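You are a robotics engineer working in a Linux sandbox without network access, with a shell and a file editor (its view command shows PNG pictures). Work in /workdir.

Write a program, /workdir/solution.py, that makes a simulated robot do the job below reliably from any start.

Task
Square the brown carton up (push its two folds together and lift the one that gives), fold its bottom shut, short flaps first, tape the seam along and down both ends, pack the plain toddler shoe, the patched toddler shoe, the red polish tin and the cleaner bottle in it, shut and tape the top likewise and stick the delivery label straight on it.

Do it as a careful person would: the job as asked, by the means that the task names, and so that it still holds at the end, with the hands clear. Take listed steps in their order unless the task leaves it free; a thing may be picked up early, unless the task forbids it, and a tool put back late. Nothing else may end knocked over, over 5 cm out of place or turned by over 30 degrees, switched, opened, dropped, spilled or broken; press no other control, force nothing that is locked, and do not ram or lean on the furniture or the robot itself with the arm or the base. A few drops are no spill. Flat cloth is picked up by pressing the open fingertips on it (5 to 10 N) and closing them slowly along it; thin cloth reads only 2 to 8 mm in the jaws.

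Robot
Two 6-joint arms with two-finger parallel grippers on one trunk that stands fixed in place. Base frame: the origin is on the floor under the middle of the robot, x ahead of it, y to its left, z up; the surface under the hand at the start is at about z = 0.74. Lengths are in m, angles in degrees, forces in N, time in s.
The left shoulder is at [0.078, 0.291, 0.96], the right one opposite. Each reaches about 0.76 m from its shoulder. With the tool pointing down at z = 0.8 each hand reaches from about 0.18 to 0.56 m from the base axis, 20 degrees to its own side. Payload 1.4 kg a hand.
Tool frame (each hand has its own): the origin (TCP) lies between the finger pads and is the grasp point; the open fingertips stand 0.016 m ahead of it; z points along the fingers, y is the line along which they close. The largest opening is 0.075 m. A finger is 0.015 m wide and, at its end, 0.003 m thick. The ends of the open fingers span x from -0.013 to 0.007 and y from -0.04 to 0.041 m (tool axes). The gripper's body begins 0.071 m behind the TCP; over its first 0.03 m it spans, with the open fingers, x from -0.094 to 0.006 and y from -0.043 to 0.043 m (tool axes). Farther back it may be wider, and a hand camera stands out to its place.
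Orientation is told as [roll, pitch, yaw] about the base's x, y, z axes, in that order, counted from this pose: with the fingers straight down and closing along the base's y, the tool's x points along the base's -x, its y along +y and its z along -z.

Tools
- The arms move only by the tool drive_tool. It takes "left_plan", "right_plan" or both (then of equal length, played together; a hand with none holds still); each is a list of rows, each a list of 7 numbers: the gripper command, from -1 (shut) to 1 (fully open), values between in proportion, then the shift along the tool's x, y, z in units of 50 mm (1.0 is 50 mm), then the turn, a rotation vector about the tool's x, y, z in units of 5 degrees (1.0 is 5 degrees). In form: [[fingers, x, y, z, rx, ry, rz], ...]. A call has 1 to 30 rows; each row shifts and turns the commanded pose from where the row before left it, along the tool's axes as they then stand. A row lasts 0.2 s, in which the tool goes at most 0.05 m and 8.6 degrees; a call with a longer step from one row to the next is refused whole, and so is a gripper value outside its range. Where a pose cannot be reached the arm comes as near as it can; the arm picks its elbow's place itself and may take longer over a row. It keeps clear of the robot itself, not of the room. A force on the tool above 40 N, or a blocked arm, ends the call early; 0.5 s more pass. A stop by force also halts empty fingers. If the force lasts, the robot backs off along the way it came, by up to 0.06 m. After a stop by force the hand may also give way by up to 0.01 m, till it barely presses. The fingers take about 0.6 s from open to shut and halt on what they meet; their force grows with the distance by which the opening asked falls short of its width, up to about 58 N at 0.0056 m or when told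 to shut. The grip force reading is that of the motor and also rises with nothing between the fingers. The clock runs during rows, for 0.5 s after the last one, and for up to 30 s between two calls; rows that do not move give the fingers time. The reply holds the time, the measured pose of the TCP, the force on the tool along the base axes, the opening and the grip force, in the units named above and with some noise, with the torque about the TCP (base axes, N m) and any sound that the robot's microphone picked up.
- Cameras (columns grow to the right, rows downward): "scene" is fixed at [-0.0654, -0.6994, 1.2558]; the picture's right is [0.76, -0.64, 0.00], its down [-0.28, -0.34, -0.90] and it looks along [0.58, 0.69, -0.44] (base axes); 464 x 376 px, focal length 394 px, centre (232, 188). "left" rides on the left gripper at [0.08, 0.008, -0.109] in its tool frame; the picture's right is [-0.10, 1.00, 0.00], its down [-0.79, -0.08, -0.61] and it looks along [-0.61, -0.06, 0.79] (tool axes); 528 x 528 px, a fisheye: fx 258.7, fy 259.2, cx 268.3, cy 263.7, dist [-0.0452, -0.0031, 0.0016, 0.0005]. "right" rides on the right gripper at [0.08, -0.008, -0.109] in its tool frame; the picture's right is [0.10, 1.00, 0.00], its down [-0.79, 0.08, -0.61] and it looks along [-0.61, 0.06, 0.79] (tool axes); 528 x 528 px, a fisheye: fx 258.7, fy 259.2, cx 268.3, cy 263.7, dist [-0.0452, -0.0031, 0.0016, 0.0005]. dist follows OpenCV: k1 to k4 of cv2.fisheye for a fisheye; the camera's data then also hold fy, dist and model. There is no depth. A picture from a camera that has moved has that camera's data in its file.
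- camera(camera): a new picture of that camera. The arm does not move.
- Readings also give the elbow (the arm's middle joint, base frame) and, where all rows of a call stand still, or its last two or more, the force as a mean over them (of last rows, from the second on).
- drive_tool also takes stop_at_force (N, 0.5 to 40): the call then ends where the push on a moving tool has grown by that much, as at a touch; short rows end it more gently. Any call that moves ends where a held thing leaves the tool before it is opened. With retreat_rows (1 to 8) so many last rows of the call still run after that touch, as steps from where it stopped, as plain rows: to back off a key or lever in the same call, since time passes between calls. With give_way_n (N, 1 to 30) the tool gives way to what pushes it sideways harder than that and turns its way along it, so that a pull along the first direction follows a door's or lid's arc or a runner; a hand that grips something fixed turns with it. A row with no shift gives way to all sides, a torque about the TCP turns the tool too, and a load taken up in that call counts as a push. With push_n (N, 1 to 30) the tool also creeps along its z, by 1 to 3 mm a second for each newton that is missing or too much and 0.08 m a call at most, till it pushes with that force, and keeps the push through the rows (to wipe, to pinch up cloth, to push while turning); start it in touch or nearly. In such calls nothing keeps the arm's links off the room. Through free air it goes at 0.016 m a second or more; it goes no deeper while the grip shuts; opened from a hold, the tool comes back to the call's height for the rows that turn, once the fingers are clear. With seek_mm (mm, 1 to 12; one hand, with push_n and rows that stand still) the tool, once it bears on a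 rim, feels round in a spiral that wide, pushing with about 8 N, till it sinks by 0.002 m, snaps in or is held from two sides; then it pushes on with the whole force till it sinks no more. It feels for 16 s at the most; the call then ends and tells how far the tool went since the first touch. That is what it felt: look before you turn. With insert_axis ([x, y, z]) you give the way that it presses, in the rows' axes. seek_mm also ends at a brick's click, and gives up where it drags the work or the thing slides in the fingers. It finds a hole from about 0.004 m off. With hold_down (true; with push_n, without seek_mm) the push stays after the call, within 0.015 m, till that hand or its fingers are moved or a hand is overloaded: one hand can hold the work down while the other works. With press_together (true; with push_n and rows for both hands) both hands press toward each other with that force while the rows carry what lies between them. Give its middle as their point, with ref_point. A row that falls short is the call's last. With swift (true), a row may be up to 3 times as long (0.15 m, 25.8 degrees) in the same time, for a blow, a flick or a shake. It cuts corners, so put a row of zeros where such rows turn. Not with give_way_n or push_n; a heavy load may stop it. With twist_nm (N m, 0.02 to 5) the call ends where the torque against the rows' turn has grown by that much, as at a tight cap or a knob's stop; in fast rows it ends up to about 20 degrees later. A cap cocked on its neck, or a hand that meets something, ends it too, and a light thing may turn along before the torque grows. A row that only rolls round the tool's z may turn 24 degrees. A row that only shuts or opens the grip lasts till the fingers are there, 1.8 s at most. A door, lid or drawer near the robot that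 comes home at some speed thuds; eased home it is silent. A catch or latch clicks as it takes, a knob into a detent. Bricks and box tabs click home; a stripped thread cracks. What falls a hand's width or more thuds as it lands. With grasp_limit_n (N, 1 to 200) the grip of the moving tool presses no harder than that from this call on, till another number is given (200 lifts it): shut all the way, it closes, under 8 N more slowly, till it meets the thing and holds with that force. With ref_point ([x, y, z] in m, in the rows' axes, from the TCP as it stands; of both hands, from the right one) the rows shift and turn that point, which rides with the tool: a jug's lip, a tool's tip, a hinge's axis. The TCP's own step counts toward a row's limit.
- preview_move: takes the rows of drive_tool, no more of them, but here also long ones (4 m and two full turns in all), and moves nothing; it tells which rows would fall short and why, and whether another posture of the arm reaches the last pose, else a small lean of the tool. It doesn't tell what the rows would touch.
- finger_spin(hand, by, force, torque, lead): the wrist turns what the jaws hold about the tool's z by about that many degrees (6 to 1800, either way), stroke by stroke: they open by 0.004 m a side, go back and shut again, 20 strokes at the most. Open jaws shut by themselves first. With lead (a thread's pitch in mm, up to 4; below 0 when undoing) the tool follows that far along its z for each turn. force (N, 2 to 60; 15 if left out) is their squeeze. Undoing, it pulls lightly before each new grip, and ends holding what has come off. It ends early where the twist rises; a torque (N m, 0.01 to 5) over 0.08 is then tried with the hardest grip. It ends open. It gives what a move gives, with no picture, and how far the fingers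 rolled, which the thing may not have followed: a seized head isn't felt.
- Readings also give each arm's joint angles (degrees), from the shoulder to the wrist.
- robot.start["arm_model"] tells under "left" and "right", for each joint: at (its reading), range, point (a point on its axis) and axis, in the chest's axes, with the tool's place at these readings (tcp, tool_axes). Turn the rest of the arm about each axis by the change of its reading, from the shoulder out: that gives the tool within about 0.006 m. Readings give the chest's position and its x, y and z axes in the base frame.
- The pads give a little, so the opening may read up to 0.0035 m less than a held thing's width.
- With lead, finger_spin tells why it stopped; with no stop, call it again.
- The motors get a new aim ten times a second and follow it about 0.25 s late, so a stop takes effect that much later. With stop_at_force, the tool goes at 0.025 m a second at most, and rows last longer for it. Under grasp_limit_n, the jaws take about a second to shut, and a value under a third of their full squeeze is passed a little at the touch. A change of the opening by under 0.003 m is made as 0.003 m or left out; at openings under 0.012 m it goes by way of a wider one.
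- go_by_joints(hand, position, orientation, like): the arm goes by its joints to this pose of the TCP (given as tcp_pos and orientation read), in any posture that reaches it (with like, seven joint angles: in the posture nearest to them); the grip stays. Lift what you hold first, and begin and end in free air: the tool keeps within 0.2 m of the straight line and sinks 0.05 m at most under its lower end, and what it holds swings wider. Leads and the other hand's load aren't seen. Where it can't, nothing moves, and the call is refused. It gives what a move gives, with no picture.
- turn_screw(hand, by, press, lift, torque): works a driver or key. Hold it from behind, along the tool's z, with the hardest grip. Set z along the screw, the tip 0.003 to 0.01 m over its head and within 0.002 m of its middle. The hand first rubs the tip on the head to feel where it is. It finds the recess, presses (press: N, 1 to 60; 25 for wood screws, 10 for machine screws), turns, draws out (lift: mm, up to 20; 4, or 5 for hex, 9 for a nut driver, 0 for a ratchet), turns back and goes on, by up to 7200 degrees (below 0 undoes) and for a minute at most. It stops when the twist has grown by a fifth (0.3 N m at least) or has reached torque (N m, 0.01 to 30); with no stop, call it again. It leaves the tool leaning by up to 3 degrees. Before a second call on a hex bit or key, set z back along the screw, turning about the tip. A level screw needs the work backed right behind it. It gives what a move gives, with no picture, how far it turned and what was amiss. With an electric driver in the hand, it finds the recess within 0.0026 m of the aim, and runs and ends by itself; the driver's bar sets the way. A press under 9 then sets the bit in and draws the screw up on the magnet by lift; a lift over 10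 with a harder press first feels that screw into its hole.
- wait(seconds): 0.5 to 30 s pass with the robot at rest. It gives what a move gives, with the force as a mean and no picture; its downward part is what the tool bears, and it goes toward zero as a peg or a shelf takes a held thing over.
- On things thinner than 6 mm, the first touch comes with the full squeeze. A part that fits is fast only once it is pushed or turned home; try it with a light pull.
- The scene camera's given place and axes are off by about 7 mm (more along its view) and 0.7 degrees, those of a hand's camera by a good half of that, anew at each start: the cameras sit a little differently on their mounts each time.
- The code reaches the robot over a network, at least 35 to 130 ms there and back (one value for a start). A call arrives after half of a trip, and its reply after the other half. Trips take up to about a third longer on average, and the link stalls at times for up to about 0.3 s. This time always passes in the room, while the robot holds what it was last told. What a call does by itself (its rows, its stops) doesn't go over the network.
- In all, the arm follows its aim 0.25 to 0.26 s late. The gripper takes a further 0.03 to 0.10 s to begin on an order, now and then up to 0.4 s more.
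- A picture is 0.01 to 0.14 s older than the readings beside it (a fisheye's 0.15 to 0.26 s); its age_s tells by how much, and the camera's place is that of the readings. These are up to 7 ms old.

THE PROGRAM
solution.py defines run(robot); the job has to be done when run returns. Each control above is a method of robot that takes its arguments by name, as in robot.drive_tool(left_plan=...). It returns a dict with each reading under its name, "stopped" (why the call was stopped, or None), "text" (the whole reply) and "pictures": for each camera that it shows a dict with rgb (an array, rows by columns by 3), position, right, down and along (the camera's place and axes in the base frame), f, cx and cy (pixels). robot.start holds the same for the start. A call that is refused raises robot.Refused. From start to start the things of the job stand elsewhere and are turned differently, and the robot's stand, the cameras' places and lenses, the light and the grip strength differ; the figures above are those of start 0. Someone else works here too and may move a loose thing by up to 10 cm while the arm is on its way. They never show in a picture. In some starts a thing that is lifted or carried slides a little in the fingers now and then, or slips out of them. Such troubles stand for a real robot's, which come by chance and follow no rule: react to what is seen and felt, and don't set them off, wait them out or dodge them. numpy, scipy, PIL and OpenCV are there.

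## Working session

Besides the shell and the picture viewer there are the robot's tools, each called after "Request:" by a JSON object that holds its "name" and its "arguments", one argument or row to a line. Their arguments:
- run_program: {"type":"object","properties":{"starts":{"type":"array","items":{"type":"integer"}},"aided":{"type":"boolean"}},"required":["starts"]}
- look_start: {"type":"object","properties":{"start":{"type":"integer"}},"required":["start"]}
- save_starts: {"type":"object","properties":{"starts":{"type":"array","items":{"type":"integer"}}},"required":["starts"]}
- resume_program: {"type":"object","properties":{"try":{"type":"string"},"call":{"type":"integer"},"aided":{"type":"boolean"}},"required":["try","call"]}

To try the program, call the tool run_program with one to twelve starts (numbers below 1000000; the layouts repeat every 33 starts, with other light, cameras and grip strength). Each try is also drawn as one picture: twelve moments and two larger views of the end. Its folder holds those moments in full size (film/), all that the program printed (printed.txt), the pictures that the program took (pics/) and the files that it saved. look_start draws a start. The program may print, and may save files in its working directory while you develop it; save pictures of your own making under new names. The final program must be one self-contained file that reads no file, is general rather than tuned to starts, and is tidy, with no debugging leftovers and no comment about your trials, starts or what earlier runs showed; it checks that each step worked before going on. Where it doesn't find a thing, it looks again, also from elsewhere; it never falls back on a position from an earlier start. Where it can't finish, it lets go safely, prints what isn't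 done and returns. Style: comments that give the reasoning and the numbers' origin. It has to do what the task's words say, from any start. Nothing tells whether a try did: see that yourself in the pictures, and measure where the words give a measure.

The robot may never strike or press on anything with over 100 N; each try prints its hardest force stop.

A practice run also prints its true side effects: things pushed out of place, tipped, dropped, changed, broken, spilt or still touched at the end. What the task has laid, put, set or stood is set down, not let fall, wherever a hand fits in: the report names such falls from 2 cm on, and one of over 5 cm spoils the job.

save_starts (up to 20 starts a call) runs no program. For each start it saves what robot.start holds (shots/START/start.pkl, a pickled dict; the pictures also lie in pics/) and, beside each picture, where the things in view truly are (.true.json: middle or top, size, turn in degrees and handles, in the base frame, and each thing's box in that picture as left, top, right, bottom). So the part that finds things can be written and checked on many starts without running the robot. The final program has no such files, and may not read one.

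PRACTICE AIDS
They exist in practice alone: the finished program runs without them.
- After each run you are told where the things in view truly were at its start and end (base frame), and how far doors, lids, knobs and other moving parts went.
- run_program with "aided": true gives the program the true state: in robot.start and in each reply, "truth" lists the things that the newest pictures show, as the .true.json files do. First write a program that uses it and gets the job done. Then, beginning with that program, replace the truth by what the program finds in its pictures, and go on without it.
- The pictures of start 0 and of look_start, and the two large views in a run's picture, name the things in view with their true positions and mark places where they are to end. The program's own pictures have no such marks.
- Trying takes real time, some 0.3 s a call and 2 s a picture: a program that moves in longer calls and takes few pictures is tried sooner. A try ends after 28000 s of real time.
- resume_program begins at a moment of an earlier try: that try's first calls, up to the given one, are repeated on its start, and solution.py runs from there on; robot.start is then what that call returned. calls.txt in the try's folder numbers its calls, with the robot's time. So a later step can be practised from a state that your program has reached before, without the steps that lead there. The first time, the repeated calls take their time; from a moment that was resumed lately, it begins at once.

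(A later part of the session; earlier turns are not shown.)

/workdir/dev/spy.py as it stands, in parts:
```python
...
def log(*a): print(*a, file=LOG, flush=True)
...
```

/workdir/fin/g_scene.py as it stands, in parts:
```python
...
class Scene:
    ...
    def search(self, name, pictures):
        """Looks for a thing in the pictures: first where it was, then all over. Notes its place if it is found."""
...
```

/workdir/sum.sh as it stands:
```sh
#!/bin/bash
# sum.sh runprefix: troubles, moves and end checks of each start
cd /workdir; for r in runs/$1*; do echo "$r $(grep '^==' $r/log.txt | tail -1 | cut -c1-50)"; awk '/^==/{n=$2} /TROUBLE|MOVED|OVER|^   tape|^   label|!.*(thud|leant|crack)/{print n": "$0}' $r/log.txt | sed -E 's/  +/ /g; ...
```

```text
truly, at the end (base frame, m): brown carton middle [0.498, -0.06, 0.797], turned -49.0 degrees; delivery label middle [0.399, -0.142, 0.855], turned -139.0 degrees; brown carton back top flap middle [0.395, -0.141, 0.853], turned to 90.3 degrees (shut 90.0, open 0.0); brown carton right top flap middle [0.483, -0.173, 0.848], turned to 91.4 degrees (shut 90.0, open 0.0); brown carton back wall middle [0.363, -0.169, 0.797], turned to 87.9 degrees (shut 90.0, open 0.0); brown carton right wall middle [0.51, -0.206, 0.797], turned to 92.1 degrees (shut 90.0, open 0.0); brown carton front top flap middle [0.465, -0.088, 0.853], turned to 90.2 degrees (shut 90.0, open 0.0); label feeder middle [0.569, 0.324, 0.777], turned -83.0 degrees
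truly, parts that move: brown carton left bottom flap turns from 90 (shut) to 0 (open) degrees: 0 at the start, 0 to 153.8 on the way, 89.9 at the end; brown carton front bottom flap turns from 90 (shut) to 0 (open) degrees: 0 at the start, -2 to 90.3 on the way, 90 at the end; brown carton back bottom flap turns from 90 (shut) to 0 (open) degrees: 0 at the start, -10.2 to 90.3 on the way, 90 at the end; brown carton left wall turns from 90 (shut) to 0 (open) degrees: 2 at the start, 2 to 135 on the way, 92.1 at the end; brown carton right bottom flap turns from 90 (shut) to 0 (open) degrees: -0 at the start, -0 to 146 on the way, 89.8 at the end; brown carton back wall turns from 90 (shut) to 0 (open) degrees: 178 at the start, 45 to 178 on the way, 87.9 at the end; brown carton right wall turns from 90 (shut) to 0 (open) degrees: 2 at the start, 2 to 135 on the way, 92.1 at the end; brown carton left top flap turns from 90 (shut) to 0 (open) degrees: 0 at the start, 0 to 145.2 on the way, 90 at the end

start 406: the program ran to its end; ended at 1445 s after 865 calls; force stops 0; side effects: none; picture: runs/152_start406/film.png
truly, at the start (base frame, m): plain toddler shoe middle [0.375, 0.256, 0.761], turned 65.0 degrees; brown carton inside top [0.334, -0.113, 0.828], turned -93.0 degrees; patched toddler shoe middle [0.353, 0.08, 0.761], turned -116.0 degrees; red polish tin middle [0.59, 0.047, 0.752], turned -175.0 degrees; cleaner bottle middle [0.519, 0.032, 0.784], turned 79.0 degrees; delivery label middle [0.575, 0.168, 0.815], turned -99.0 degrees; brown carton left bottom flap middle [0.29, -0.075, 0.749], turned to 0.0 degrees (shut 90.0, open 0.0); brown carton front bottom flap middle [0.285, -0.11, 0.742], turned to 0.0 degrees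 (shut 90.0, open 0.0); brown carton left wall middle [0.385, -0.08, 0.749], turned to 2.0 degrees (shut 90.0, open 0.0); brown carton back bottom flap middle [0.275, -0.28, 0.752], turned to 0.0 degrees (shut 90.0, open 0.0); brown carton back wall middle [0.374, -0.285, 0.752], turned to 178.0 degrees (shut 90.0, open 0.0); brown carton right bottom flap middle [0.277, -0.315, 0.745], turned to -0.0 degrees (shut 90.0, open 0.0); brown carton left top flap middle [0.48, -0.085, 0.749], turned to 0.0 degrees (shut 90.0, open 0.0); brown carton front top flap middle [0.482, -0.121, 0.742], turned to 0.0 degrees (shut 90.0, open 0.0); brown carton right wall middle [0.372, -0.32, 0.745], turned to 2.0 degrees (shut 90.0, open 0.0); brown carton back top flap middle [0.473, -0.29, 0.752], turned to 0.0 degrees (shut 90.0, open 0.0)
truly, at the end (base frame, m): brown carton middle [0.493, -0.055, 0.797], turned -49.0 degrees; brown carton inside top [0.427, -0.112, 0.748], turned -49.0 degrees; delivery label middle [0.392, -0.137, 0.855], turned -139.0 degrees; brown carton back top flap middle [0.39, -0.136, 0.853], turned to 90.2 degrees (shut 90.0, open 0.0); brown carton right top flap middle [0.478, -0.168, 0.848], turned to 91.7 degrees (shut 90.0, open 0.0); brown carton back wall middle [0.358, -0.164, 0.797], turned to 87.9 degrees (shut 90.0, open 0.0); brown carton right wall middle [0.505, -0.201, 0.797], turned to 92.1 degrees (shut 90.0, open 0.0); brown carton front top flap middle [0.46, -0.083, 0.853], turned to 90.2 degrees (shut 90.0, open 0.0)
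truly, parts that move: brown carton left bottom flap turns from 90 (shut) to 0 (open) degrees: 0 at the start, 0 to 149.9 on the way, 89.9 at the end; brown carton front bottom flap turns from 90 (shut) to 0 (open) degrees: 0 at the start, -2.5 to 90.3 on the way, 90 at the end; brown carton left wall turns from 90 (shut) to 0 (open) degrees: 2 at the start, 2 to 135 on the way, 92.1 at the end; brown carton back bottom flap turns from 90 (shut) to 0 (open) degrees: 0 at the start, -9.2 to 90.3 on the way, 90 at the end; brown carton back wall turns from 90 (shut) to 0 (open) degrees: 178 at the start, 45 to 178 on the way, 87.9 at the end; brown carton right bottom flap turns from 90 (shut) to 0 (open) degrees: -0 at the start, -0 to 148 on the way, 89.8 at the end; brown carton left top flap turns from 90 (shut) to 0 (open) degrees: 0 at the start, 0 to 144.5 on the way, 90 at the end; brown carton front top flap turns from 90 (shut) to 0 (open) degrees: 0 at the start, -11 to 90.3 on the way, 90.2 at the end
Trying to tape the bottom: a move was stopped: stopped in row 5 (right hand): the held thing left the tool; the commanded pose is now the measured one

start 407: the program ran to its end; ended at 1320 s after 772 calls; force stops 0; side effects: none; picture: runs/152_start407/film.png
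truly, at the start (base frame, m): plain toddler shoe middle [0.418, 0.232, 0.761], turned -57.0 degrees; brown carton inside top [0.435, -0.189, 0.828], turned -104.0 degrees; patched toddler shoe middle [0.401, 0.076, 0.761], turned -87.0 degrees; red polish tin middle [0.701, 0.036, 0.752], turned 1.0 degrees; cleaner bottle middle [0.57, -0.019, 0.784], turned 56.0 degrees; delivery label middle [0.579, 0.157, 0.815], turned -68.0 degrees; brown carton front bottom flap middle [0.388, -0.178, 0.742], turned to 0.0 degrees (shut 90.0, open 0.0); brown carton left bottom flap middle [0.4, -0.145, 0.749], turned to 0.0 degrees (shut 90.0, open 0.0); brown carton back bottom flap middle [0.348, -0.343, 0.752], turned to 0.0 degrees (shut 90.0, open 0.0); brown carton left wall middle [0.492, -0.167, 0.749], turned to 2.0 degrees (shut 90.0, open 0.0); brown carton right bottom flap middle [0.343, -0.378, 0.745], turned to -0.0 degrees (shut 90.0, open 0.0); brown carton back wall middle [0.444, -0.366, 0.752], turned to 178.0 degrees (shut 90.0, open 0.0); brown carton right wall middle [0.436, -0.4, 0.745], turned to 2.0 degrees (shut 90.0, open 0.0); brown carton left top flap middle [0.584, -0.189, 0.749], turned to 0.0 degrees (shut 90.0, open 0.0); brown carton front top flap middle [0.58, -0.224, 0.742], turned to 0.0 degrees (shut 90.0, open 0.0); label feeder middle [0.603, 0.166, 0.777], turned -68.0 degrees
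truly, at the end (base frame, m): brown carton middle [0.495, -0.055, 0.797], turned -50.0 degrees; delivery label middle [0.391, -0.134, 0.855], turned -142.0 degrees; brown carton back top flap middle [0.391, -0.135, 0.853], turned to 90.2 degrees (shut 90.0, open 0.0); brown carton right top flap middle [0.479, -0.168, 0.847], turned to 92.8 degrees (shut 90.0, open 0.0); brown carton back wall middle [0.358, -0.162, 0.797], turned to 87.9 degrees (shut 90.0, open 0.0); brown carton right wall middle [0.505, -0.202, 0.797], turned to 92.1 degrees (shut 90.0, open 0.0); brown carton front top flap middle [0.462, -0.083, 0.853], turned to 90.3 degrees (shut 90.0, open 0.0)
truly, parts that move: brown carton front bottom flap turns from 90 (shut) to 0 (open) degrees: 0 at the start, -1.7 to 90.3 on the way, 90 at the end; brown carton left bottom flap turns from 90 (shut) to 0 (open) degrees: 0 at the start, 0 to 154.4 on the way, 90 at the end; brown carton back bottom flap turns from 90 (shut) to 0 (open) degrees: 0 at the start, -9.9 to 90.4 on the way, 90 at the end; brown carton left wall turns from 90 (shut) to 0 (open) degrees: 2 at the start, 2 to 135 on the way, 92.1 at the end; brown carton right bottom flap turns from 90 (shut) to 0 (open) degrees: -0 at the start, -0 to 146.4 on the way, 89.8 at the end; brown carton back wall turns from 90 (shut) to 0 (open) degrees: 178 at the start, 45 to 178 on the way, 87.9 at the end; brown carton right wall turns from 90 (shut) to 0 (open) degrees: 2 at the start, 2 to 135 on the way, 92.1 at the end; brown carton left top flap turns from 90 (shut) to 0 (open) degrees: 0 at the start, 0 to 145.1 on the way, 90 at the end

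start 408: the program ran to its end; ended at 1296 s after 757 calls; force stops 0; side effects: none; picture: runs/152_start408/film.png
truly, at the start (base frame, m): brown carton middle [0.363, -0.176, 0.742], turned -96.0 degrees; plain toddler shoe middle [0.249, 0.17, 0.761], turned 179.0 degrees; brown carton inside top [0.314, -0.171, 0.828], turned -96.0 degrees; patched toddler shoe middle [0.303, 0.008, 0.761], turned 94.0 degrees; red polish tin middle [0.496, -0.017, 0.752], turned 92.0 degrees; cleaner bottle middle [0.345, 0.098, 0.784], turned 117.0 degrees; delivery label middle [0.482, 0.123, 0.815], turned -68.0 degrees; brown carton left wall middle [0.367, -0.141, 0.749], turned to 2.0 degrees (shut 90.0, open 0.0); brown carton front bottom flap middle [0.265, -0.165, 0.742], turned to 0.0 degrees (shut 90.0, open 0.0); brown carton left bottom flap middle [0.273, -0.131, 0.749], turned to 0.0 degrees (shut 90.0, open 0.0); brown carton back wall middle [0.345, -0.345, 0.752], turned to 178.0 degrees (shut 90.0, open 0.0); brown carton back bottom flap middle [0.246, -0.334, 0.752], turned to 0.0 degrees (shut 90.0, open 0.0); brown carton front top flap middle [0.461, -0.187, 0.742], turned to 0.0 degrees (shut 90.0, open 0.0); brown carton left top flap middle [0.461, -0.151, 0.749], turned to 0.0 degrees (shut 90.0, open 0.0); brown carton right wall middle [0.341, -0.38, 0.745], turned to 2.0 degrees (shut 90.0, open 0.0); brown carton back top flap middle [0.443, -0.356, 0.752], turned to 0.0 degrees (shut 90.0, open 0.0)
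truly, at the end (base frame, m): brown carton middle [0.508, -0.043, 0.797], turned -49.0 degrees; delivery label middle [0.403, -0.123, 0.856], turned -140.0 degrees; brown carton back top flap middle [0.406, -0.124, 0.853], turned to 90.2 degrees (shut 90.0, open 0.0); brown carton right top flap middle [0.494, -0.156, 0.848], turned to 92.2 degrees (shut 90.0, open 0.0); brown carton back wall middle [0.373, -0.152, 0.797], turned to 87.9 degrees (shut 90.0, open 0.0); brown carton right wall middle [0.521, -0.189, 0.797], turned to 92.1 degrees (shut 90.0, open 0.0); brown carton front top flap middle [0.476, -0.071, 0.853], turned to 90.2 degrees (shut 90.0, open 0.0)
truly, parts that move: brown carton left wall turns from 90 (shut) to 0 (open) degrees: 2 at the start, 2 to 135 on the way, 92.1 at the end; brown carton front bottom flap turns from 90 (shut) to 0 (open) degrees: 0 at the start, -2.1 to 90.3 on the way, 90.1 at the end; brown carton left bottom flap turns from 90 (shut) to 0 (open) degrees: 0 at the start, 0 to 153.6 on the way, 89.9 at the end; brown carton back wall turns from 90 (shut) to 0 (open) degrees: 178 at the start, 45 to 178 on the way, 87.9 at the end; brown carton back bottom flap turns from 90 (shut) to 0 (open) degrees: 0 at the start, -9.5 to 90.3 on the way, 90 at the end; brown carton front top flap turns from 90 (shut) to 0 (open) degrees: 0 at the start, -10.7 to 90.3 on the way, 90.2 at the end; brown carton left top flap turns from 90 (shut) to 0 (open) degrees: 0 at the start, 0 to 144.8 on the way, 90 at the end; brown carton right wall turns from 90 (shut) to 0 (open) degrees: 2 at the start, 2 to 135 on the way, 92.1 at the end

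start 409: the program ran to its end; ended at 1507 s after 878 calls; force stops 0; side effects: none; picture: runs/152_start409/film.png
truly, at the start (base frame, m): brown carton middle [0.405, -0.21, 0.742], turned -74.0 degrees; plain toddler shoe middle [0.334, 0.185, 0.761], turned 31.0 degrees; brown carton inside top [0.357, -0.224, 0.828], turned -74.0 degrees; patched toddler shoe middle [0.286, 0.026, 0.761], turned 81.0 degrees; red polish tin middle [0.417, -0.013, 0.752], turned -92.0 degrees; cleaner bottle middle [0.495, 0.037, 0.784], turned -173.0 degrees; delivery label middle [0.499, 0.145, 0.815], turned -74.0 degrees; brown carton left bottom flap middle [0.304, -0.202, 0.749], turned to 0.0 degrees (shut 90.0, open 0.0); brown carton front bottom flap middle [0.31, -0.237, 0.742], turned to 0.0 degrees (shut 90.0, open 0.0); brown carton left wall middle [0.396, -0.176, 0.749], turned to 2.0 degrees (shut 90.0, open 0.0); brown carton back bottom flap middle [0.355, -0.4, 0.752], turned to 0.0 degrees (shut 90.0, open 0.0); brown carton back wall middle [0.451, -0.374, 0.752], turned to 178.0 degrees (shut 90.0, open 0.0); brown carton left top flap middle [0.487, -0.151, 0.749], turned to 0.0 degrees (shut 90.0, open 0.0); brown carton right bottom flap middle [0.369, -0.433, 0.745], turned to -0.0 degrees (shut 90.0, open 0.0); brown carton front top flap middle [0.5, -0.184, 0.742], turned to 0.0 degrees (shut 90.0, open 0.0); brown carton right wall middle [0.46, -0.408, 0.745], turned to 2.0 degrees (shut 90.0, open 0.0)
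truly, at the end (base frame, m): brown carton middle [0.49, -0.055, 0.797], turned -49.0 degrees; delivery label middle [0.388, -0.134, 0.855], turned -140.0 degrees; brown carton back top flap middle [0.388, -0.136, 0.853], turned to 90.2 degrees (shut 90.0, open 0.0); brown carton right top flap middle [0.476, -0.168, 0.847], turned to 92.9 degrees (shut 90.0, open 0.0); brown carton back wall middle [0.355, -0.164, 0.797], turned to 87.9 degrees (shut 90.0, open 0.0); brown carton right wall middle [0.503, -0.202, 0.797], turned to 92.1 degrees (shut 90.0, open 0.0); brown carton front top flap middle [0.458, -0.083, 0.853], turned to 90.2 degrees (shut 90.0, open 0.0); brown carton left top flap middle [0.37, -0.051, 0.849], turned to 90.0 degrees (shut 90.0, open 0.0)
truly, parts that move: brown carton left bottom flap turns from 90 (shut) to 0 (open) degrees: 0 at the start, 0 to 152.7 on the way, 89.9 at the end; brown carton front bottom flap turns from 90 (shut) to 0 (open) degrees: 0 at the start, -2.1 to 90.3 on the way, 90.1 at the end; brown carton left wall turns from 90 (shut) to 0 (open) degrees: 2 at the start, 2 to 135 on the way, 92.1 at the end; brown carton back bottom flap turns from 90 (shut) to 0 (open) degrees: 0 at the start, -10.6 to 90.3 on the way, 90 at the end; brown carton back wall turns from 90 (shut) to 0 (open) degrees: 178 at the start, 45 to 178 on the way, 87.9 at the end; brown carton left top flap turns from 90 (shut) to 0 (open) degrees: 0 at the start, 0 to 144.8 on the way, 90 at the end; brown carton right bottom flap turns from 90 (shut) to 0 (open) degrees: -0 at the start, -0 to 145.7 on the way, 89.8 at the end; brown carton front top flap turns from 90 (shut) to 0 (open) degrees: 0 at the start, -11.9 to 90.3 on the way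, 90.2 at the end
Trying to pack the bottle: a move was stopped: stopped in row 4 (right hand): the held thing left the tool; the commanded pose is now the measured one
Trying to put the tape gun back: a move was stopped: stopped in row 4 (right hand): the held thing left the tool; the commanded pose is now the measured one

start 410: the program ran to its end; ended at 1376 s after 773 calls; force stops 0; side effects: none; picture: runs/152_start410/film.png
truly, at the start (base frame, m): brown carton middle [0.411, -0.047, 0.742], turned -93.0 degrees; plain toddler shoe middle [0.328, 0.309, 0.761], turned 6.0 degrees; brown carton inside top [0.361, -0.044, 0.828], turned -93.0 degrees; patched toddler shoe middle [0.359, 0.129, 0.761], turned -91.0 degrees; red polish tin middle [0.421, 0.292, 0.752], turned -143.0 degrees; cleaner bottle middle [0.501, 0.388, 0.784], turned 163.0 degrees; delivery label middle [0.555, 0.225, 0.815], turned -54.0 degrees; brown carton left bottom flap middle [0.318, -0.006, 0.749], turned to 0.0 degrees (shut 90.0, open 0.0); brown carton front bottom flap middle [0.312, -0.041, 0.742], turned to 0.0 degrees (shut 90.0, open 0.0); brown carton left wall middle [0.413, -0.012, 0.749], turned to 2.0 degrees (shut 90.0, open 0.0); brown carton back bottom flap middle [0.302, -0.211, 0.752], turned to 0.0 degrees (shut 90.0, open 0.0); brown carton left top flap middle [0.508, -0.018, 0.749], turned to 0.0 degrees (shut 90.0, open 0.0); brown carton back wall middle [0.401, -0.217, 0.752], turned to 178.0 degrees (shut 90.0, open 0.0); brown carton right bottom flap middle [0.304, -0.246, 0.745], turned to -0.0 degrees (shut 90.0, open 0.0); brown carton front top flap middle [0.51, -0.053, 0.742], turned to 0.0 degrees (shut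 90.0, open 0.0); label feeder middle [0.576, 0.241, 0.777], turned -54.0 degrees
truly, at the end (base frame, m): brown carton middle [0.486, -0.049, 0.797], turned -48.0 degrees; delivery label middle [0.389, -0.133, 0.855], turned -138.0 degrees; brown carton back top flap middle [0.385, -0.132, 0.853], turned to 90.2 degrees (shut 90.0, open 0.0); brown carton right top flap middle [0.474, -0.162, 0.847], turned to 92.9 degrees (shut 90.0, open 0.0); brown carton back wall middle [0.353, -0.161, 0.797], turned to 87.9 degrees (shut 90.0, open 0.0); brown carton right wall middle [0.502, -0.195, 0.797], turned to 92.1 degrees (shut 90.0, open 0.0); brown carton front top flap middle [0.454, -0.078, 0.853], turned to 90.2 degrees (shut 90.0, open 0.0); red tape gun middle [0.491, -0.434, 0.769], turned 17.0 degrees; brown carton left top flap middle [0.366, -0.048, 0.849], turned to 90.0 degrees (shut 90.0, open 0.0)
truly, parts that move: brown carton left bottom flap turns from 90 (shut) to 0 (open) degrees: 0 at the start, 0 to 153.4 on the way, 89.7 at the end; brown carton front bottom flap turns from 90 (shut) to 0 (open) degrees: 0 at the start, -2 to 90.3 on the way, 90 at the end; brown carton left wall turns from 90 (shut) to 0 (open) degrees: 2 at the start, 2 to 135 on the way, 92.1 at the end; brown carton back bottom flap turns from 90 (shut) to 0 (open) degrees: 0 at the start, -10.1 to 90.3 on the way, 90 at the end; brown carton left top flap turns from 90 (shut) to 0 (open) degrees: 0 at the start, 0 to 144 on the way, 90 at the end; brown carton back wall turns from 90 (shut) to 0 (open) degrees: 178 at the start, 45 to 178 on the way, 87.9 at the end; brown carton right bottom flap turns from 90 (shut) to 0 (open) degrees: -0 at the start, -0 to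 145.2 on the way, 89.8 at the end; brown carton front top flap turns from 90 (shut) to 0 (open) degrees: 0 at the start, -11.5 to 90.3 on the way, 90.2 at the end
```

```bash
cd /workdir; awk '/^== 14/,/^== 27/' runs/152_start396/log.txt | cut -c1-200 | sed -n '24,75p'; ./sum.sh 152 2>&1 | cut -c1-200 | grep -v "tape 4 11 {'rip': 17, 'snap': 1} True"
```

```text
#384 R[265,-220,999] F[-2,-2,-4] o40 e[1,3,2]
#386 cam right babf=90 lebf=90 lew=92
   carton 0.383 -0.293 98 off -6 -3 -0 shear -2 q0.99
#387 R[416,-47,839] F[-6,-4,-2] o40 e[1,2,2]
#389 cam right babf=90 frbf=90 lew=92 ribf=90
   search plain shoe 0.415 -0.059 32 off -7 -1 0 q0.51 
   best grip the plain shoe  1
#390 R[416,-47,838] F[-5,-3,0] o29 e[0,2,2]
#391 R[383,-82,837] F[4,3,0] o29 e[-2,2,0]
#392 R[385,-83,836] F[4,2,0] o29 e[-2,2,0]
#394 cam right 
   search plain shoe 0.421 -0.060 32 off -1 -2 -0 q0.52 
#395 R[395,-89,778] F[-2,0,2] o29 e[-1,3,2]
#396 R[395,-89,778] F[2,2,3] o3 e[-1,3,2]
#397 R[395,-89,821] F[0,0,-3] o3 e[-1,3,0]
#398 R[464,-107,975] F[-1,0,-1] o0 e[46,210,-40] !stopped in row 6 (right hand): the held thing left the tool; the commanded pose is now the measured one
TROUBLE  a move was stopped: stopped in row 6 (right hand): the held thing left the tool; the commanded pose is now the measured one | _play < move < travel < pack
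#399 cam scene babf=90 lebf=90 lew=92
#400 cam left 
#401 cam right babf=90 frbf=90 lebf=90 lew=92 ribf=90
#402 L[376,305,1181] F[0,1,-1] o34 e[0,0,0]
#403 R[464,-107,975] F[0,1,0] o0 e[0,0,0]
#404 R[464,-106,975] F[0,0,0] o20 e[0,0,0]
#405 R[457,-107,1002] F[1,0,-3] o20 e[0,0,-2]
#406
#407 R[374,-352,1184] F[2,1,3] o20 e[2,-1,-1]
#408 R[260,-348,997] F[2,0,2] o20 e[-3,-2,0]
#410 cam right babf=90 lebf=90 lew=92
#411 R[265,-223,996] F[0,-1,1] o20 e[0,-1,-1]
#413 cam right 
   carton 0.383 -0.293 98 off -6 -2 0 shear -2 q0.99
== 14 pack the plain shoe  call 413 t712 cpu37
#414 R[419,-100,937] F[-3,-2,0] o20 e[1,0,3]
#416 cam right babf=90 frbf=90 lebf=90 lew=92
#417 R[384,-5,914] F[0,-1,1] o20 e[-1,-1,2]
#419 cam right babf=90 lebf=90 lew=92
   search plain shoe 0.437 -0.098 39 off -3 0 -1 q0.61 
TROUBLE  no way is found to reach the plain shoe | bring < pack
#420 cam scene 
#421 cam left 
#422 cam right 
#423 L[376,305,1181] F[0,0,-1] o46 e[0,0,0]
#424 R[384,-5,913] F[-3,-3,0] o32 e[-1,0,1]
#425 R[379,-3,940] F[-2,-3,-3] o32 e[1,0,-2]
#426 R[373,-353,1187] F[-2,0,-4] o32 e[1,-2,1]
#427 R[263,-346,998] F[2,0,2] o32 e[0,0,0]
#429 cam right 
#430 R[264,-221,996] F[0,-1,-2] o32 e[-1,1,-1]
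#432 cam right 
   carton 0.383 -0.293 98 off -6 -2 -0 shear -2 q0.98
== 14 pack the plain shoe  call 432 t737 cpu40
TROUBLE  no way is found to reach the plain shoe | bring < pack
runs/152_start394 == 28 take the hands away  call 752 t1278 cpu46
26: label label [-2. -6. -1.] turn -3 tilt 0
runs/152_start396 == 28 take the hands away  call 504 t817 cpu42
2: MOVED patched toddler shoe [15. -3. .] tilt 0
2: MOVED patched toddler shoe [ 55. -12. .] tilt 0
14: TROUBLE a move was stopped: stopped in row 6 (right hand): the held thing left the tool | _play < move < travel < pack
14: TROUBLE no way is found to reach the plain shoe | bring < pack
14: TROUBLE no way is found to reach the plain shoe | bring < pack
14: TROUBLE no way is found to reach the plain shoe | bring < pack
14: TROUBLE no way is found to reach the plain shoe | bring < pack
14: TROUBLE no way is found to reach the plain shoe | bring < pack
runs/152_start398 == 28 take the hands away  call 738 t1306 cpu52
15: MOVED patched toddler shoe [-6. 15. .] tilt 0
15: MOVED patched toddler shoe [-13. 35. .] tilt 0
26: label label [-. -3. -1.] turn 0 tilt 0
runs/152_start399 == 28 take the hands away  call 743 t1287 cpu49
26: label label [-1. -7. .] turn -1 tilt 2
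runs/152_start401 == 28 take the hands away  call 806 t1436 cpu55
15: MOVED patched toddler shoe [-72. -24. .] tilt 0
23: TROUBLE the gun has slipped in the fingers | check_gun < tape
26: label label [ 3. 7. -1.] turn -1 tilt 0
runs/152_start402 == 28 take the hands away  call 748 t1275 cpu45
26: label label [-3. -7. -1.] turn -2 tilt 0
runs/152_start405 == 28 take the hands away  call 742 t1300 cpu48
15: MOVED patched toddler shoe [ -8. -11. .] tilt 0
15: MOVED patched toddler shoe [-26. -36. .] tilt 0
26: label label [ 9. 4. -1.] turn -1 tilt 0
runs/152_start406 == 28 take the hands away  call 864 t1443 cpu62
10: TROUBLE a move was stopped: stopped in row 5 (right hand): the held thing left the tool | _play < move < travel < tape
26: label label [-2. -4. -1.] turn -2 tilt 0
runs/152_start407 == 28 take the hands away  call 771 t1317 cpu48
25: MOVED label feeder [-67. -1. 19.] tilt 20
25: MOVED label feeder [-50. -71. -19.] tilt 0
26: label label [-5. -1. -1.] turn -3 tilt 0
runs/152_start408 == 28 take the hands away  call 756 t1293 cpu49
26: label label [-9. 11. .] turn -0 tilt 0
runs/152_start409 == 28 take the hands away  call 877 t1505 cpu66
17: TROUBLE a move was stopped: stopped in row 4 (right hand): the held thing left the tool | _play < move < take < pack
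26: label label [-3. -3. -1.] turn -1 tilt 0
27: TROUBLE a move was stopped: stopped in row 4 (right hand): the held thing left the tool | _play < move < take < take_for < carry < put_gun_back
runs/152_start410 == 28 take the hands away  call 772 t1373 cpu46
26: label label [-4. 1. -1.] turn -1 tilt 0
```

View /workdir/runs/152_start396/film.png

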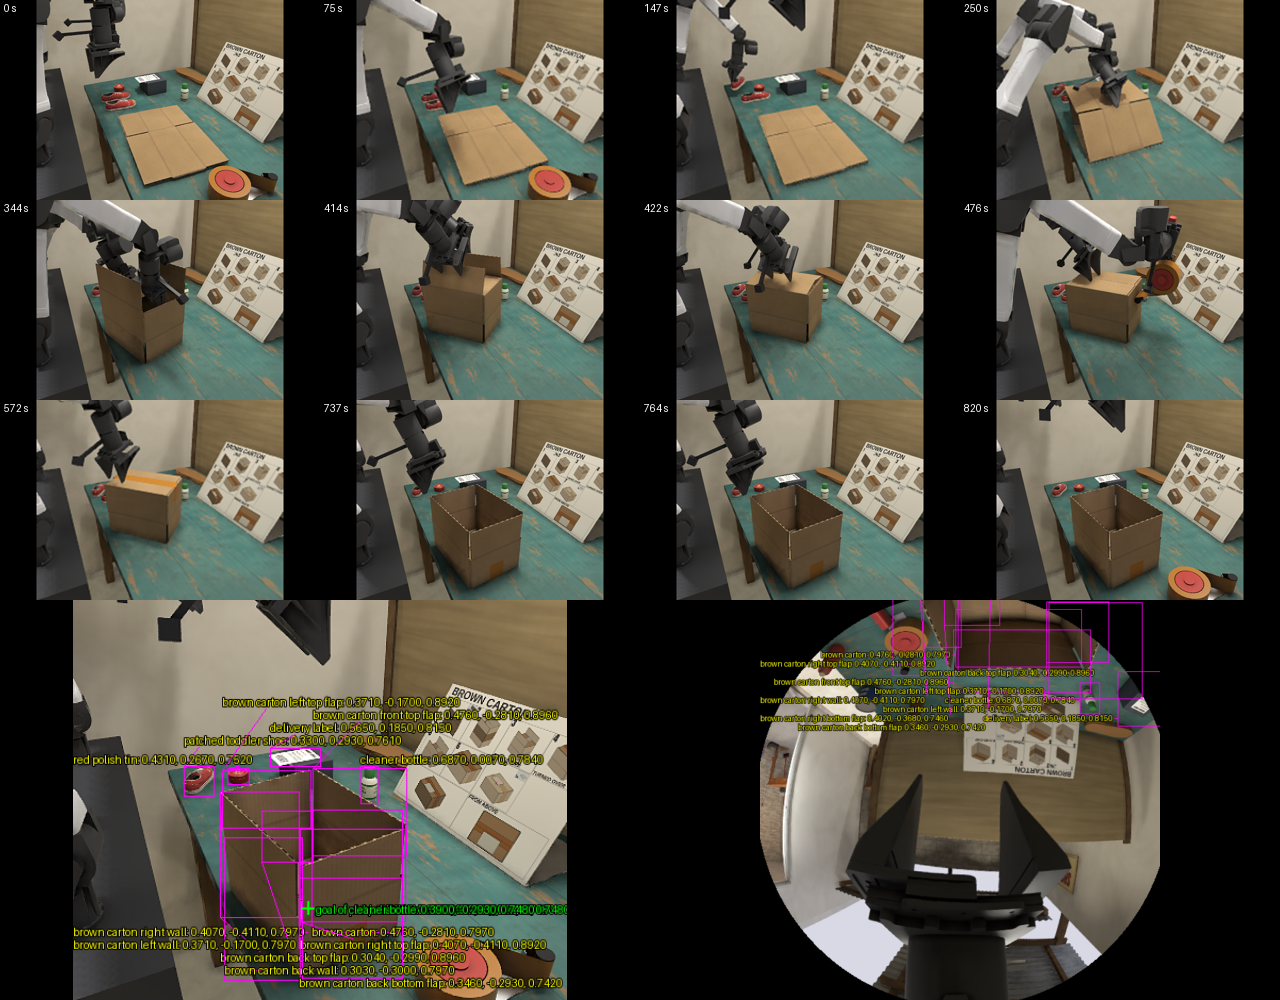

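```bash
cd /workdir; sed -n '130,211p' fin/i_carton.py; grep -n "^def shift" -B22 -A42 fin/i_carton.py
```

```text
        return scene.rig.ease("right", [way[-1].shifted(0.02 * UP), way[2], way[0], clear_of(way[0])], 0.06, "gun") / 0.6

    return easiest(((arc(*how), *how[:2]) for how in itertools.product(ramps, highs, (0, 20, -20, 35, 48))), lambda option: merit(option[0]))


def turn_gun_over(scene, at):
    """The gun lies plate up. In a pinch of 14 N it swings between the pads: so it is raised on its nose,
    gripped hard to be tilted past the upright, and let down the other way up."""
    rig, plans = scene.rig, []
    places = [to for to in places_near(level(*GUN_REST), 0.2, 0.05, range(-120, 121, 20)) if fits(scene, "gun", to, 0.015)]

    def choose(at):
        up, ramp, high = best([raising(scene, at)], lambda plan: plan[0], "raise the gun")[1]
        to = best(places, lambda to: raising(scene, to, (180 - ramp,), (60 - high,))[0], "lay the gun down")
        plans.append((at, up, to, raising(scene, to, (180 - ramp,), (60 - high,))[1][0]))
        return GUN_CARRY._replace(pose=at.inverse() @ up[0], force=14)

    take(scene, "right", "gun", choose)
    at, up, to, down = plans[-1]
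    rig.load["right"] = Load(weight=2.3)  # its nose bears the rest
    rig.move(speed=0.06, rest=2, right=up[1:])
    rig.fingers(rows=6, right=0)
    note_held(scene, "right", "gun", GUN_CARRY._replace(pose=raised(at, 60).inverse() @ up[-1]))
    rig.move(speed=0.06, right=up[-1].shifted(0.02 * UP))
    rig.travel("right", down[-1].shifted(0.02 * UP), speed=0.1)
    rig.load["right"] = Load(weight=2.3)
    rig.move(speed=0.03, rest=2, right=down[-1])
    rig.fingers(rows=6, force=14, right=0)
    rig.move(speed=0.06, rest=2, right=down[-2::-1])
    scene.put("gun", (*to.p[:2], heading(to.r[:, 0])))
    release(scene, "right", 0.06)
    rig.move(speed=0.08, right=clear_of(down[0]))


def gun_ease(scene, at):
    """How well the hand can take the gun as it lies: on edge, plate up or on its plate."""
    if edgewise(at):
        return toppling(scene, at)[0]
    if at.r[2, 2] < 0:
        return raising(scene, at)[0]
    return easiest(all_grips("gun"), lambda grip: grip_ease(scene, "right", "gun", at, grip))[0]


def right_gun(scene):
    """After a fall: finds the gun, and gets it back on to its plate and into reach."""
    for _ in range(8):
        at = scene.known("gun", "right")
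        mend = drag_gun if gun_ease(scene, at) < 0.4 else topple_gun if edgewise(at) else turn_gun_over if at.r[2, 2] < 0 else None
        if mend is None:
            return
        scene.rig.park("left")
        try:
            mend(scene, at)
        finally:
            scene.dropped.add("gun")
    raise Trouble("the gun does not get back on to its plate")


def put_gun_down(scene):
    if scene.held["right"]:
        set_down(scene, "right", scene.rest)
    with contextlib.suppress(Trouble):  # if it has fallen, the arms had better know where it lies
        scene.known("gun", "right")


def put_gun_aside(scene):
    """The gun has to be out of the carton's room, and to lie so that the hand can take it for taping."""
    def suits(at, slack):
        return (grip_ease(scene, "right", "gun", at, GUN_WORK) > 0.6 + 15 * slack and not in_the_way("gun", at, scene.room, 0.012 + slack)
                and fits(scene, "gun", at, 0.008 + slack))

    if scene.home is None:
        scene.room = work_room(scene)
        scene.home = scene.rest = scene.at("gun")
    put_gun_down(scene)
    right_gun(scene)
    if not suits(scene.at("gun"), 0):
        places = (at for slack in (0.014, 0.005) for at in places_near(level(*GUN_REST), 0.18, 0.02, range(-30, 31, 10)) if suits(at, slack))
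        carry(scene, "right", "gun", list(itertools.islice(places, 10)))
    scene.rest = scene.at("gun")


383-    rig.travel("right", way[0] @ Pose((0, 0, -0.045)))
384-    rig.settle("right")
385-    rig.move(speed=0.06, right=way[0])
386-    rig.fingers(rows=4, right=0)
387-    check_flap(rig)
388-    rig.load["right"], scene.outcomes = Load(weight=1.3), on_the_way(carton, standing)
389-    rig.move(speed=0.08, spin=25, rest=1, right=way[1:-2])
390-    rig.load["right"] = NO_LOAD
391-    rig.fingers(right=0.012)  # past its balance it settles by itself, between loose fingers
392-    rig.move(speed=0.06, spin=25, rest=1, right=way[-2:])
393-    rig.fingers(right=0.04)
394-    rig.move(speed=0.08, right=away)
395-    scene.set_carton(standing)
396-    scene.outcomes = []
397-    scene.locate_carton("right", shear_step=3 * (carton.lower == OPEN))
398-
399-
400-def check_flap(rig):
401-    if not 0.001 < rig.opening("right") < 0.008:
402-        raise Trouble("the flap is not between the fingers")
403-
404-
405:def shift(scene, spot, slack=0.012):
406-    """Moves the standing carton by its near long flap, unless its middle and its turn are within the slack of the spot."""
407-    rig, to = scene.rig, scene.spot(*spot)
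408-    for _ in range(3):
409-        carton = scene.carton
410-        box = carton.frame()
411-        if np.linalg.norm(box.p - to.p) < slack and abs(heading(to.r.T @ box.r[:, 0])) < slack / 0.003:
412-            return
413-
414-        def pinch(at, lean, up=0.0):
415-            # Higher up, the wrist can't point straight down.
416-            return at @ Pose((0, SHORT + 0.001, carton.height() - 0.023 + up), rot(vec(1, 0, 0), -250 * up) @ leaning(180, lean))
417-
418-        lean = best((0, 10, 20, 30, -10, 40, 50, 60), lambda k: 0.5 + margin("right", pinch(box, k), pinch(to, k)) / 10,
419-                    "reach the near flap")
420-        rig.fingers(right=0.05)
421-        rig.travel("right", pinch(box, lean, 0.05))
422-        rig.move(speed=0.08, right=pinch(box, lean))
423-        rig.settle("right")
424-        rig.fingers(rows=4, right=0)
425-        check_flap(rig)
426-        rig.move(speed=0.05, spin=20, right=[pinch(at, lean, 0.005) for at in sliding(box, to)])
427-        rig.settle("right")
428-        rig.move(speed=0.05, right=pinch(to, lean))
429-        rig.fingers(right=0.04)
430-        rig.move(speed=0.08, right=pinch(to, lean, 0.05))
431-        scene.set_carton(carton.at((*to.p[:2], heading(to.r[:, 0]))))
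432-        scene.locate_carton("right")
433-
434-
435-def tip_over(scene):
436-    """Lays the standing carton down, its open end toward the robot.
437-
438-    Each hand's pads straddle an end wall's upper edge near the front, and make a pivot that it swings on. They creep by
439-    some 4 mm meanwhile, so their front corners keep 22 mm from the wall's upper and front edges.
440-    """
441-    rig, carton, edge = scene.rig, scene.locate_carton("right"), scene.spot(*TIPPING)
442-    if carton.lower == SHUT:  # it has dropped that way
443-        return
444-    lying = Carton((*edge.at((0, -carton.below - 0.008, 0))[:2], heading(edge.r[:, 0])), True, SHUT, OPEN)
445-    far, high = OUTSIDE[1] + 0.063, carton.height() - 0.022  # the pivot, from the edge that the carton rolls on
446-
447-    def pivot(angle):
```

```bash
cd /workdir; awk '/^== 25/,/^== 26/' runs/152_start407/log.txt | cut -c1-200 | head -50; grep -n "^def stick_label" -B40 -A62 fin/j_seal.py; grep -l "MOVED label feeder" runs/1[1-5]*_start*/log.txt
```

```text
== 25 stick the label on  call 702 t1187 cpu47
#703 R[304,-172,950] F[2,2,1] o60 e[-1,0,2]
#705 cam right batf=90 frtf=90 letf=91 lew=92 ritf=93
#706 R[394,-247,951] F[-4,0,-1] o60 e[0,-2,3]
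#708 cam right batf=90 frtf=90 ritf=93
   carton 0.427 -0.110 131 shear -2 q1.02
#709 R[373,-353,1174] F[2,0,2] o60 e[3,1,3]
#710 L[558,158,867] F[-6,2,-2] o0 e[-4,0,0]
#712 cam left batf=90 frbf=90 frtf=90 lew=92 ritf=93
   search label 0.577 0.162 22 off -2 5 -0 q0.80 
#713 L[560,158,868] F[-7,2,-1] o24 e[-2,-1,2] R[371,-353,1175] F[-1,1,-3] o0 e[1,0,3]
   best reach the label (30, -45, 1) 1
#714 L[486,134,908] F[2,-2,-1] o24 e[-2,0,0]
#716 cam left batf=90 frtf=90 letf=91 lew=92 ritf=93
   search label 0.575 0.162 23 off -4 5 1 q0.95 
#717 L[485,133,851] F[-1,1,3] o24 e[-3,0,2]
#718 L[488,132,849] F[-1,1,3] o24 e[-3,-1,1]
#719 L[519,145,851] F[-3,0,2] o24 e[-2,-1,4]
#720 L[520,145,849] F[-2,2,3] o24 e[-2,-1,3]
#721 L[520,144,852] F[-10,2,4] o6 e[-2,-2,6]
   MOVED label feeder [-67.  -1.  19.] tilt 20
#722 L[472,142,894] F[7,0,-17] o4 e[-13,11,-32]
   MOVED label feeder [-50. -71. -19.] tilt 0
#723 L[357,-104,987] F[1,-1,1] o0 e[-3,2,2]
#724 L[358,-108,948] F[2,0,1] o0 e[-4,0,2]
#725 L[361,-108,947] F[-2,1,-1] o0 e[-5,0,3]
#726 R[372,-150,1010] F[3,1,2] o0 e[0,0,3]
#728 cam right 
   see label [0.002 0.008 5.5  ] q0.67
#729 L[356,-108,900] F[0,-1,-3] o0 e[-5,1,2]
#730 R[428,-183,899] F[4,0,1] o0 e[-2,-1,2]
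#731 R[422,-176,869] F[4,-5,8] o0 e[12,-7,5]
#732 L[356,-108,900] F[3,-2,-2] o16 e[-5,0,2]
#733 L[312,-40,921] F[0,-2,-3] o16 e[-4,1,1]
#734 R[413,-165,887] F[0,0,-3] o0 e[0,-2,0]
#735 L[376,295,1194] F[0,-1,-2] o16 e[0,1,1]
#736 R[428,-183,887] F[-1,0,-2] o0 e[-1,-1,0]
#737 R[449,-166,887] F[0,0,-3] o0 e[-1,-1,0]
#738 R[407,-200,888] F[1,0,-1] o0 e[-1,-1,0]
#739 R[399,-149,888] F[3,-1,-1] o0 e[-1,0,1]
#740 R[421,-131,888] F[0,0,-2] o0 e[0,0,0]
#741 R[379,-167,887] F[-1,0,-2] o0 e[0,-1,0]
#742 R[384,-131,888] F[0,0,-2] o0 e[0,-1,0]
#743 R[404,-114,888] F[-2,-1,-2] o0 e[-1,-2,1]
#744 R[362,-148,888] F[-1,1,-2] o0 e[-1,-1,1]
#745 R[370,-115,887] F[1,1,-2] o0 e[-1,-1,0]
#746 R[390,-96,888] F[0,0,-3] o0 e[-1,1,1]
#747 R[348,-131,888] F[1,0,-3] o0 e[-2,0,1]
== 26 see that the label lies straight  call 747 t1287 cpu48
256-    # This leg is to be 5 cm long, like the first; the roller lags as much at its end as at its start.
257-    low = lid - 0.059 - (roll((far, high, 35, -7))[1] - high)
258-    roll((far, low, 35, -7, 1))
259-    whole = min(near_leg, rips() - near_leg - seam) >= 2 and seam >= 10
260-    roll((far, low, 42, -5), (far, low, 54, -5))  # the blade meets the tape at 50 degrees
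261-    roll((far, low, 50), (far + 0.037, low + 0.005, 50))
262-    log("   tape", near_leg, seam, dict(collections.Counter(rig.heard)), whole, true_box(box))
263-    rig.move(speed=0.06, left=[aside(0), aside(0.03)])
264-    rig.park("left")
265-    if not whole:
266-        raise Trouble("the strip of tape is not whole")
267-    scene.untaped = False
268-
269-
270-def label_axes(pitch, skew, side):
271-    """In the label's frame: jaws above and below it, pointing along it and down by `pitch`, the camera to one side."""
272-    return rot(vec(0, 1, 0), pitch) @ rot_z(skew) @ tool_axes(vec(1, 0, 0), vec(0, side, 0))
273-
274-
275-def see_label(scene, frame):
276-    """How the label lies in the plane of a frame, as seen by the right camera; None where it isn't there."""
277-    def model(x):
278-        return placed_looks(LABEL.looks, frame @ Pose((x[0], x[1], -FEEDER_TOP), rot_z(x[2])))
279-
280-    pictures = []
281-    for picture in itertools.islice(scene.views("right", frame.p, 0.24, 72), 3):
282-        pictures.append(picture)
283-        x, agrees = fit(pictures, model, (0, 0, 0), (0.012, 0.012, 8), scene.on_table)
284-        keep("held label", pictures, frame, x)  # dev
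285-        log("   see label", x.round(3), "q%.2f" % agrees)
286-        if agrees > LABEL.sure:
287-            return Pose((x[0], x[1], 0), rot_z(x[2]))
288-    return None
289-
290-
291-def label_place(scene):
292-    """Amid the near top flap, as the instruction card shows it."""
293-    return scene.carton.frame() @ Pose((0, 0.043, scene.carton.height()), rot_z(180))
294-
295-
296:def stick_label(scene):
297-    """The left hand draws the label by its free end and lays it on the near flap; the right one presses it on."""
298-    rig = scene.rig
299-    end = vec(-0.039, 0, 0)  # the fingertips' place on the label, 18 mm in from its end
300-    laying = ((-0.036, 0.1, 15), (-0.032, 0.06, 14), (-0.034, 0.04, 14), (-0.038, 0.025, 16), (-0.039, 0.015, 22))
301-
302-    def drawing(pitch, skew, side):
303-        pinch = tipped(end + FEEDER_TOP * UP, label_axes(pitch, skew, side))
304-        return [feeder @ pinch.shifted(vec(x, 0, z)) for x, z in ((-0.033, 0.06), (-0.033, 0), (0, 0), (-0.015, 0.005), (-0.03, 0.03), (-0.04, 0.08))]
305-
306-    def laid(at, option, steps=laying):
307-        return [at @ tipped(vec(x, 0, up), label_axes(pitch, *option[1:])) for x, up, pitch in steps]
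308-
309-    def presser(x, y, up=0.0, push=0.0):
310-        return (goal @ tipped(vec(x, y, up), leaning(132, 36), EDGE_END)).pressing(-push * UP)
311-
312-    rig.park("left")
313-    scene.locate_carton("right")
314-    rig.park("right")
315-    feeder = scene.locate("label", "left")
316-    rig.fingers(left=0.024, right=0)
317-    for _ in range(4):
318-        # The label is stiff: jaws that slope by over 30 degrees would lever it against the feeder.
319-        how = best(itertools.product((22, 30), (0, -10, 10, -20, 20, -30, 30, 45, -45), (1, -1)),
320-                   lambda k: min(rig.ease("left", drawing(*k), 0.024, "label"), margin("left", *laid(label_place(scene), k)) / 8), "reach the label")
321-        way = drawing(*how)
322-        rig.travel("left", way[0])  # from lower down the label is seen too much edge on
323-        if np.linalg.norm(scene.locate("label", "left", [scene.look("left")]).p - feeder.p) < 0.015:
324-            break
325-        feeder = scene.locate("label", "left")
326-    else:
327-        raise Trouble("the label's feeder does not stay in one place")
328-    rig.move(speed=0.06, left=way[1])
329-    rig.settle("left")
330-    rig.move(speed=0.04, left=way[2])
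331-    rig.settle("left")
332-    rig.fingers(rows=6, left=0)
333-    rig.move(speed=0.04, left=way[3:])
334-    in_hand = tipped(end, label_axes(-13, *how[1:])).inverse()  # it droops
335-    rig.load["left"] = Load(placed(in_hand, block_balls(Pose((0, 0, 0)), (0.057, 0.038, 0.015))))
336-    rig.travel("left", laid(label_place(scene), how)[0], speed=0.15)
337-    rig.move(speed=0.05, left=laid(label_place(scene), how)[1])
338-    rig.settle("left")
339-    rig.load["left"] = NO_LOAD
340-    slipped = see_label(scene, rig.pose("left") @ in_hand)
341-    if slipped is None:
342-        raise Trouble("the label is not in the fingers")
343-    goal = label_place(scene)
344-    rig.move(speed=0.03, rest=2, left=laid(goal @ slipped.inverse(), how)[1:])
345-    rig.travel("right", presser(0.045, 0, 0.03))
346-    rig.move(speed=0.04, right=[presser(0.045, 0), presser(0.045, 0, 0, 6), presser(0.02, 0, 0, 6)])
347-    rig.fingers(left=0.016)
348-    rig.move(speed=0.04, left=laid(goal @ slipped.inverse(), how, ((-0.07, 0.015, 22), (-0.12, 0.04, 22))))
349-    rig.move(speed=0.05, right=[presser(0.02, 0), presser(0.02, 0, 0.02)])
350-    rig.park("left")
351-    for x, y in itertools.product((0.045, 0.0, -0.025, -0.047), (0, 0.027, -0.027)):  # dabs: a stroke would drag the carton along
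352-        rig.move(speed=0.06, right=[presser(x, y, 0.02), presser(x, y), presser(x, y, 0, 6), presser(x, y), presser(x, y, 0.02)])
353-
354-
355-def check_label(scene):
356-    lies = see_label(scene, label_place(scene))
357-    log("   label", peek("label", label_place(scene)))
358-    if lies is None or abs(heading(lies.r[:, 0])) > 8:
runs/137_start209/log.txt
runs/152_start407/log.txt
```

```bash
cd /workdir; cat > t_pinch.py <<'EOF'
import glob,re,collections
rows=[]
for f in sorted(glob.glob('runs/1[1-5]?_start*/log.txt')):
    t=open(f).read()
    if '== 25' not in t: continue
    L=t[t.index('== 25'):].split('\n')
    try:
        i=max(k for k,l in enumerate(L[:40]) if 'search label' in l)
        how=[l for l in L[:i] if 'reach the label' in l][-1]
    except Exception: continue
    moves=[l for l in L[i+1:i+12] if re.match(r'#\d+ L\[',l)][:6]
    if len(moves)<6: continue
    o=int(re.search(r' o(\d+)',moves[4]).group(1)); F=re.search(r'F(\[[^\]]*\])',moves[4]).group(1); e=re.search(r' e(\[[^\]]*\])',moves[4]).group(1)
    off=re.search(r'off (.*) q',L[i]); 
    rows.append((re.search(r'\(.*\)',how).group(0),o,f[5:-8],F,e,off and off.group(1),re.search(r'F(\[[^\]]*\])',moves[5]).group(1)))
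print(collections.Counter((r[0],r[1]) for r in rows).most_common())
for r in rows:
    if r[1]>0 or '45' in r[0]: print(*r)
EOF
python3 t_pinch.py; awk '/^== 25/,/^== 26/' runs/137_start209/log.txt | cut -c1-160 | sed -n 9,28p; ls runs/152_start407/pics | tail -8
```

```text
[(('(22, 0, 1)', 0), 42), (('(22, 20, 1)', 0), 12), (('(22, -10, 1)', 0), 11), (('(22, -20, -1)', 0), 9), (('(22, -20, 1)', 0), 7), (('(22, 10, 1)', 0), 6), (('(30, 45, 1)', 0), 4), (('(30, -30, 1)', 0), 4), (('(30, -45, 1)', 6), 3), (('(30, 10, 1)', 0), 3), (('(22, -10, -1)', 0), 2), (('(22, -45, 1)', 5), 1)]
(22, -45, 1) 5 114_start34 [-7,3,2] [-2,2,1] None [2,0,-2]
(30, 45, 1) 0 114_start40 [2,-2,0] [0,-1,7] None [1,0,-3]
(30, -45, 1) 6 114_start44 [-10,2,4] [1,-2,3] None [0,2,-4]
(30, 45, 1) 0 126_start1030 [-1,-2,6] [1,2,10] None [1,0,-4]
(30, 45, 1) 0 126_start1063 [-1,0,4] [1,0,7] None [2,2,-3]
(30, 45, 1) 0 137_start205 [1,0,5] [2,1,6] 1 4 0 [2,-1,-4]
(30, -45, 1) 6 137_start209 [-6,-1,2] [2,-4,4] -7 6 0 [2,-2,-2]
(30, -45, 1) 6 152_start407 [-10,2,4] [-2,-2,6] -4 5 1 [7,0,-17]
#714 cam left batf=90 frbf=90 frtf=90 lew=92 ritf=92
   search label 0.578 0.161 21 off -1 4 -1 q0.74 
#715 L[564,156,869] F[0,0,-1] o24 e[2,-4,1] R[369,-354,1174] F[0,0,0] o0 e[-1,0,2]
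   best reach the label (30, -45, 1) 1
#716 L[493,133,907] F[3,-2,-2] o24 e[2,1,-2]
#718 cam left batf=90 frtf=90 letf=90 lew=92 ritf=92
   search label 0.572 0.163 22 off -7 6 0 q1.03 
#719 L[491,130,850] F[-1,1,3] o24 e[0,-1,0]
#720 L[492,132,849] F[-1,0,2] o24 e[0,-1,-1]
#721 L[524,142,851] F[-3,2,4] o24 e[1,-2,1]
#722 L[523,143,849] F[1,-1,0] o24 e[2,-2,0]
#723 L[523,141,853] F[-6,-1,2] o6 e[2,-4,4]
   MOVED label feeder [-42.   1.   0.] tilt 0
#724 L[485,129,928] F[2,-2,-2] o0 e[2,-3,0]
#725 L[360,-103,989] F[1,-1,0] o0 e[2,1,1]
#726 L[360,-108,947] F[0,0,3] o0 e[0,-1,-2]
#727 L[360,-108,948] F[1,-1,-2] o0 e[1,-1,-2]
#728 R[368,-150,1011] F[-3,-1,-1] o0 e[-1,0,5]
#730 cam right 
   see label [ 0.002  0.01  -1.5  ] q0.64
800_right.json
800_right.png
803_right.json
803_right.png
808_right.json
808_right.png
820_right.json
820_right.png
```

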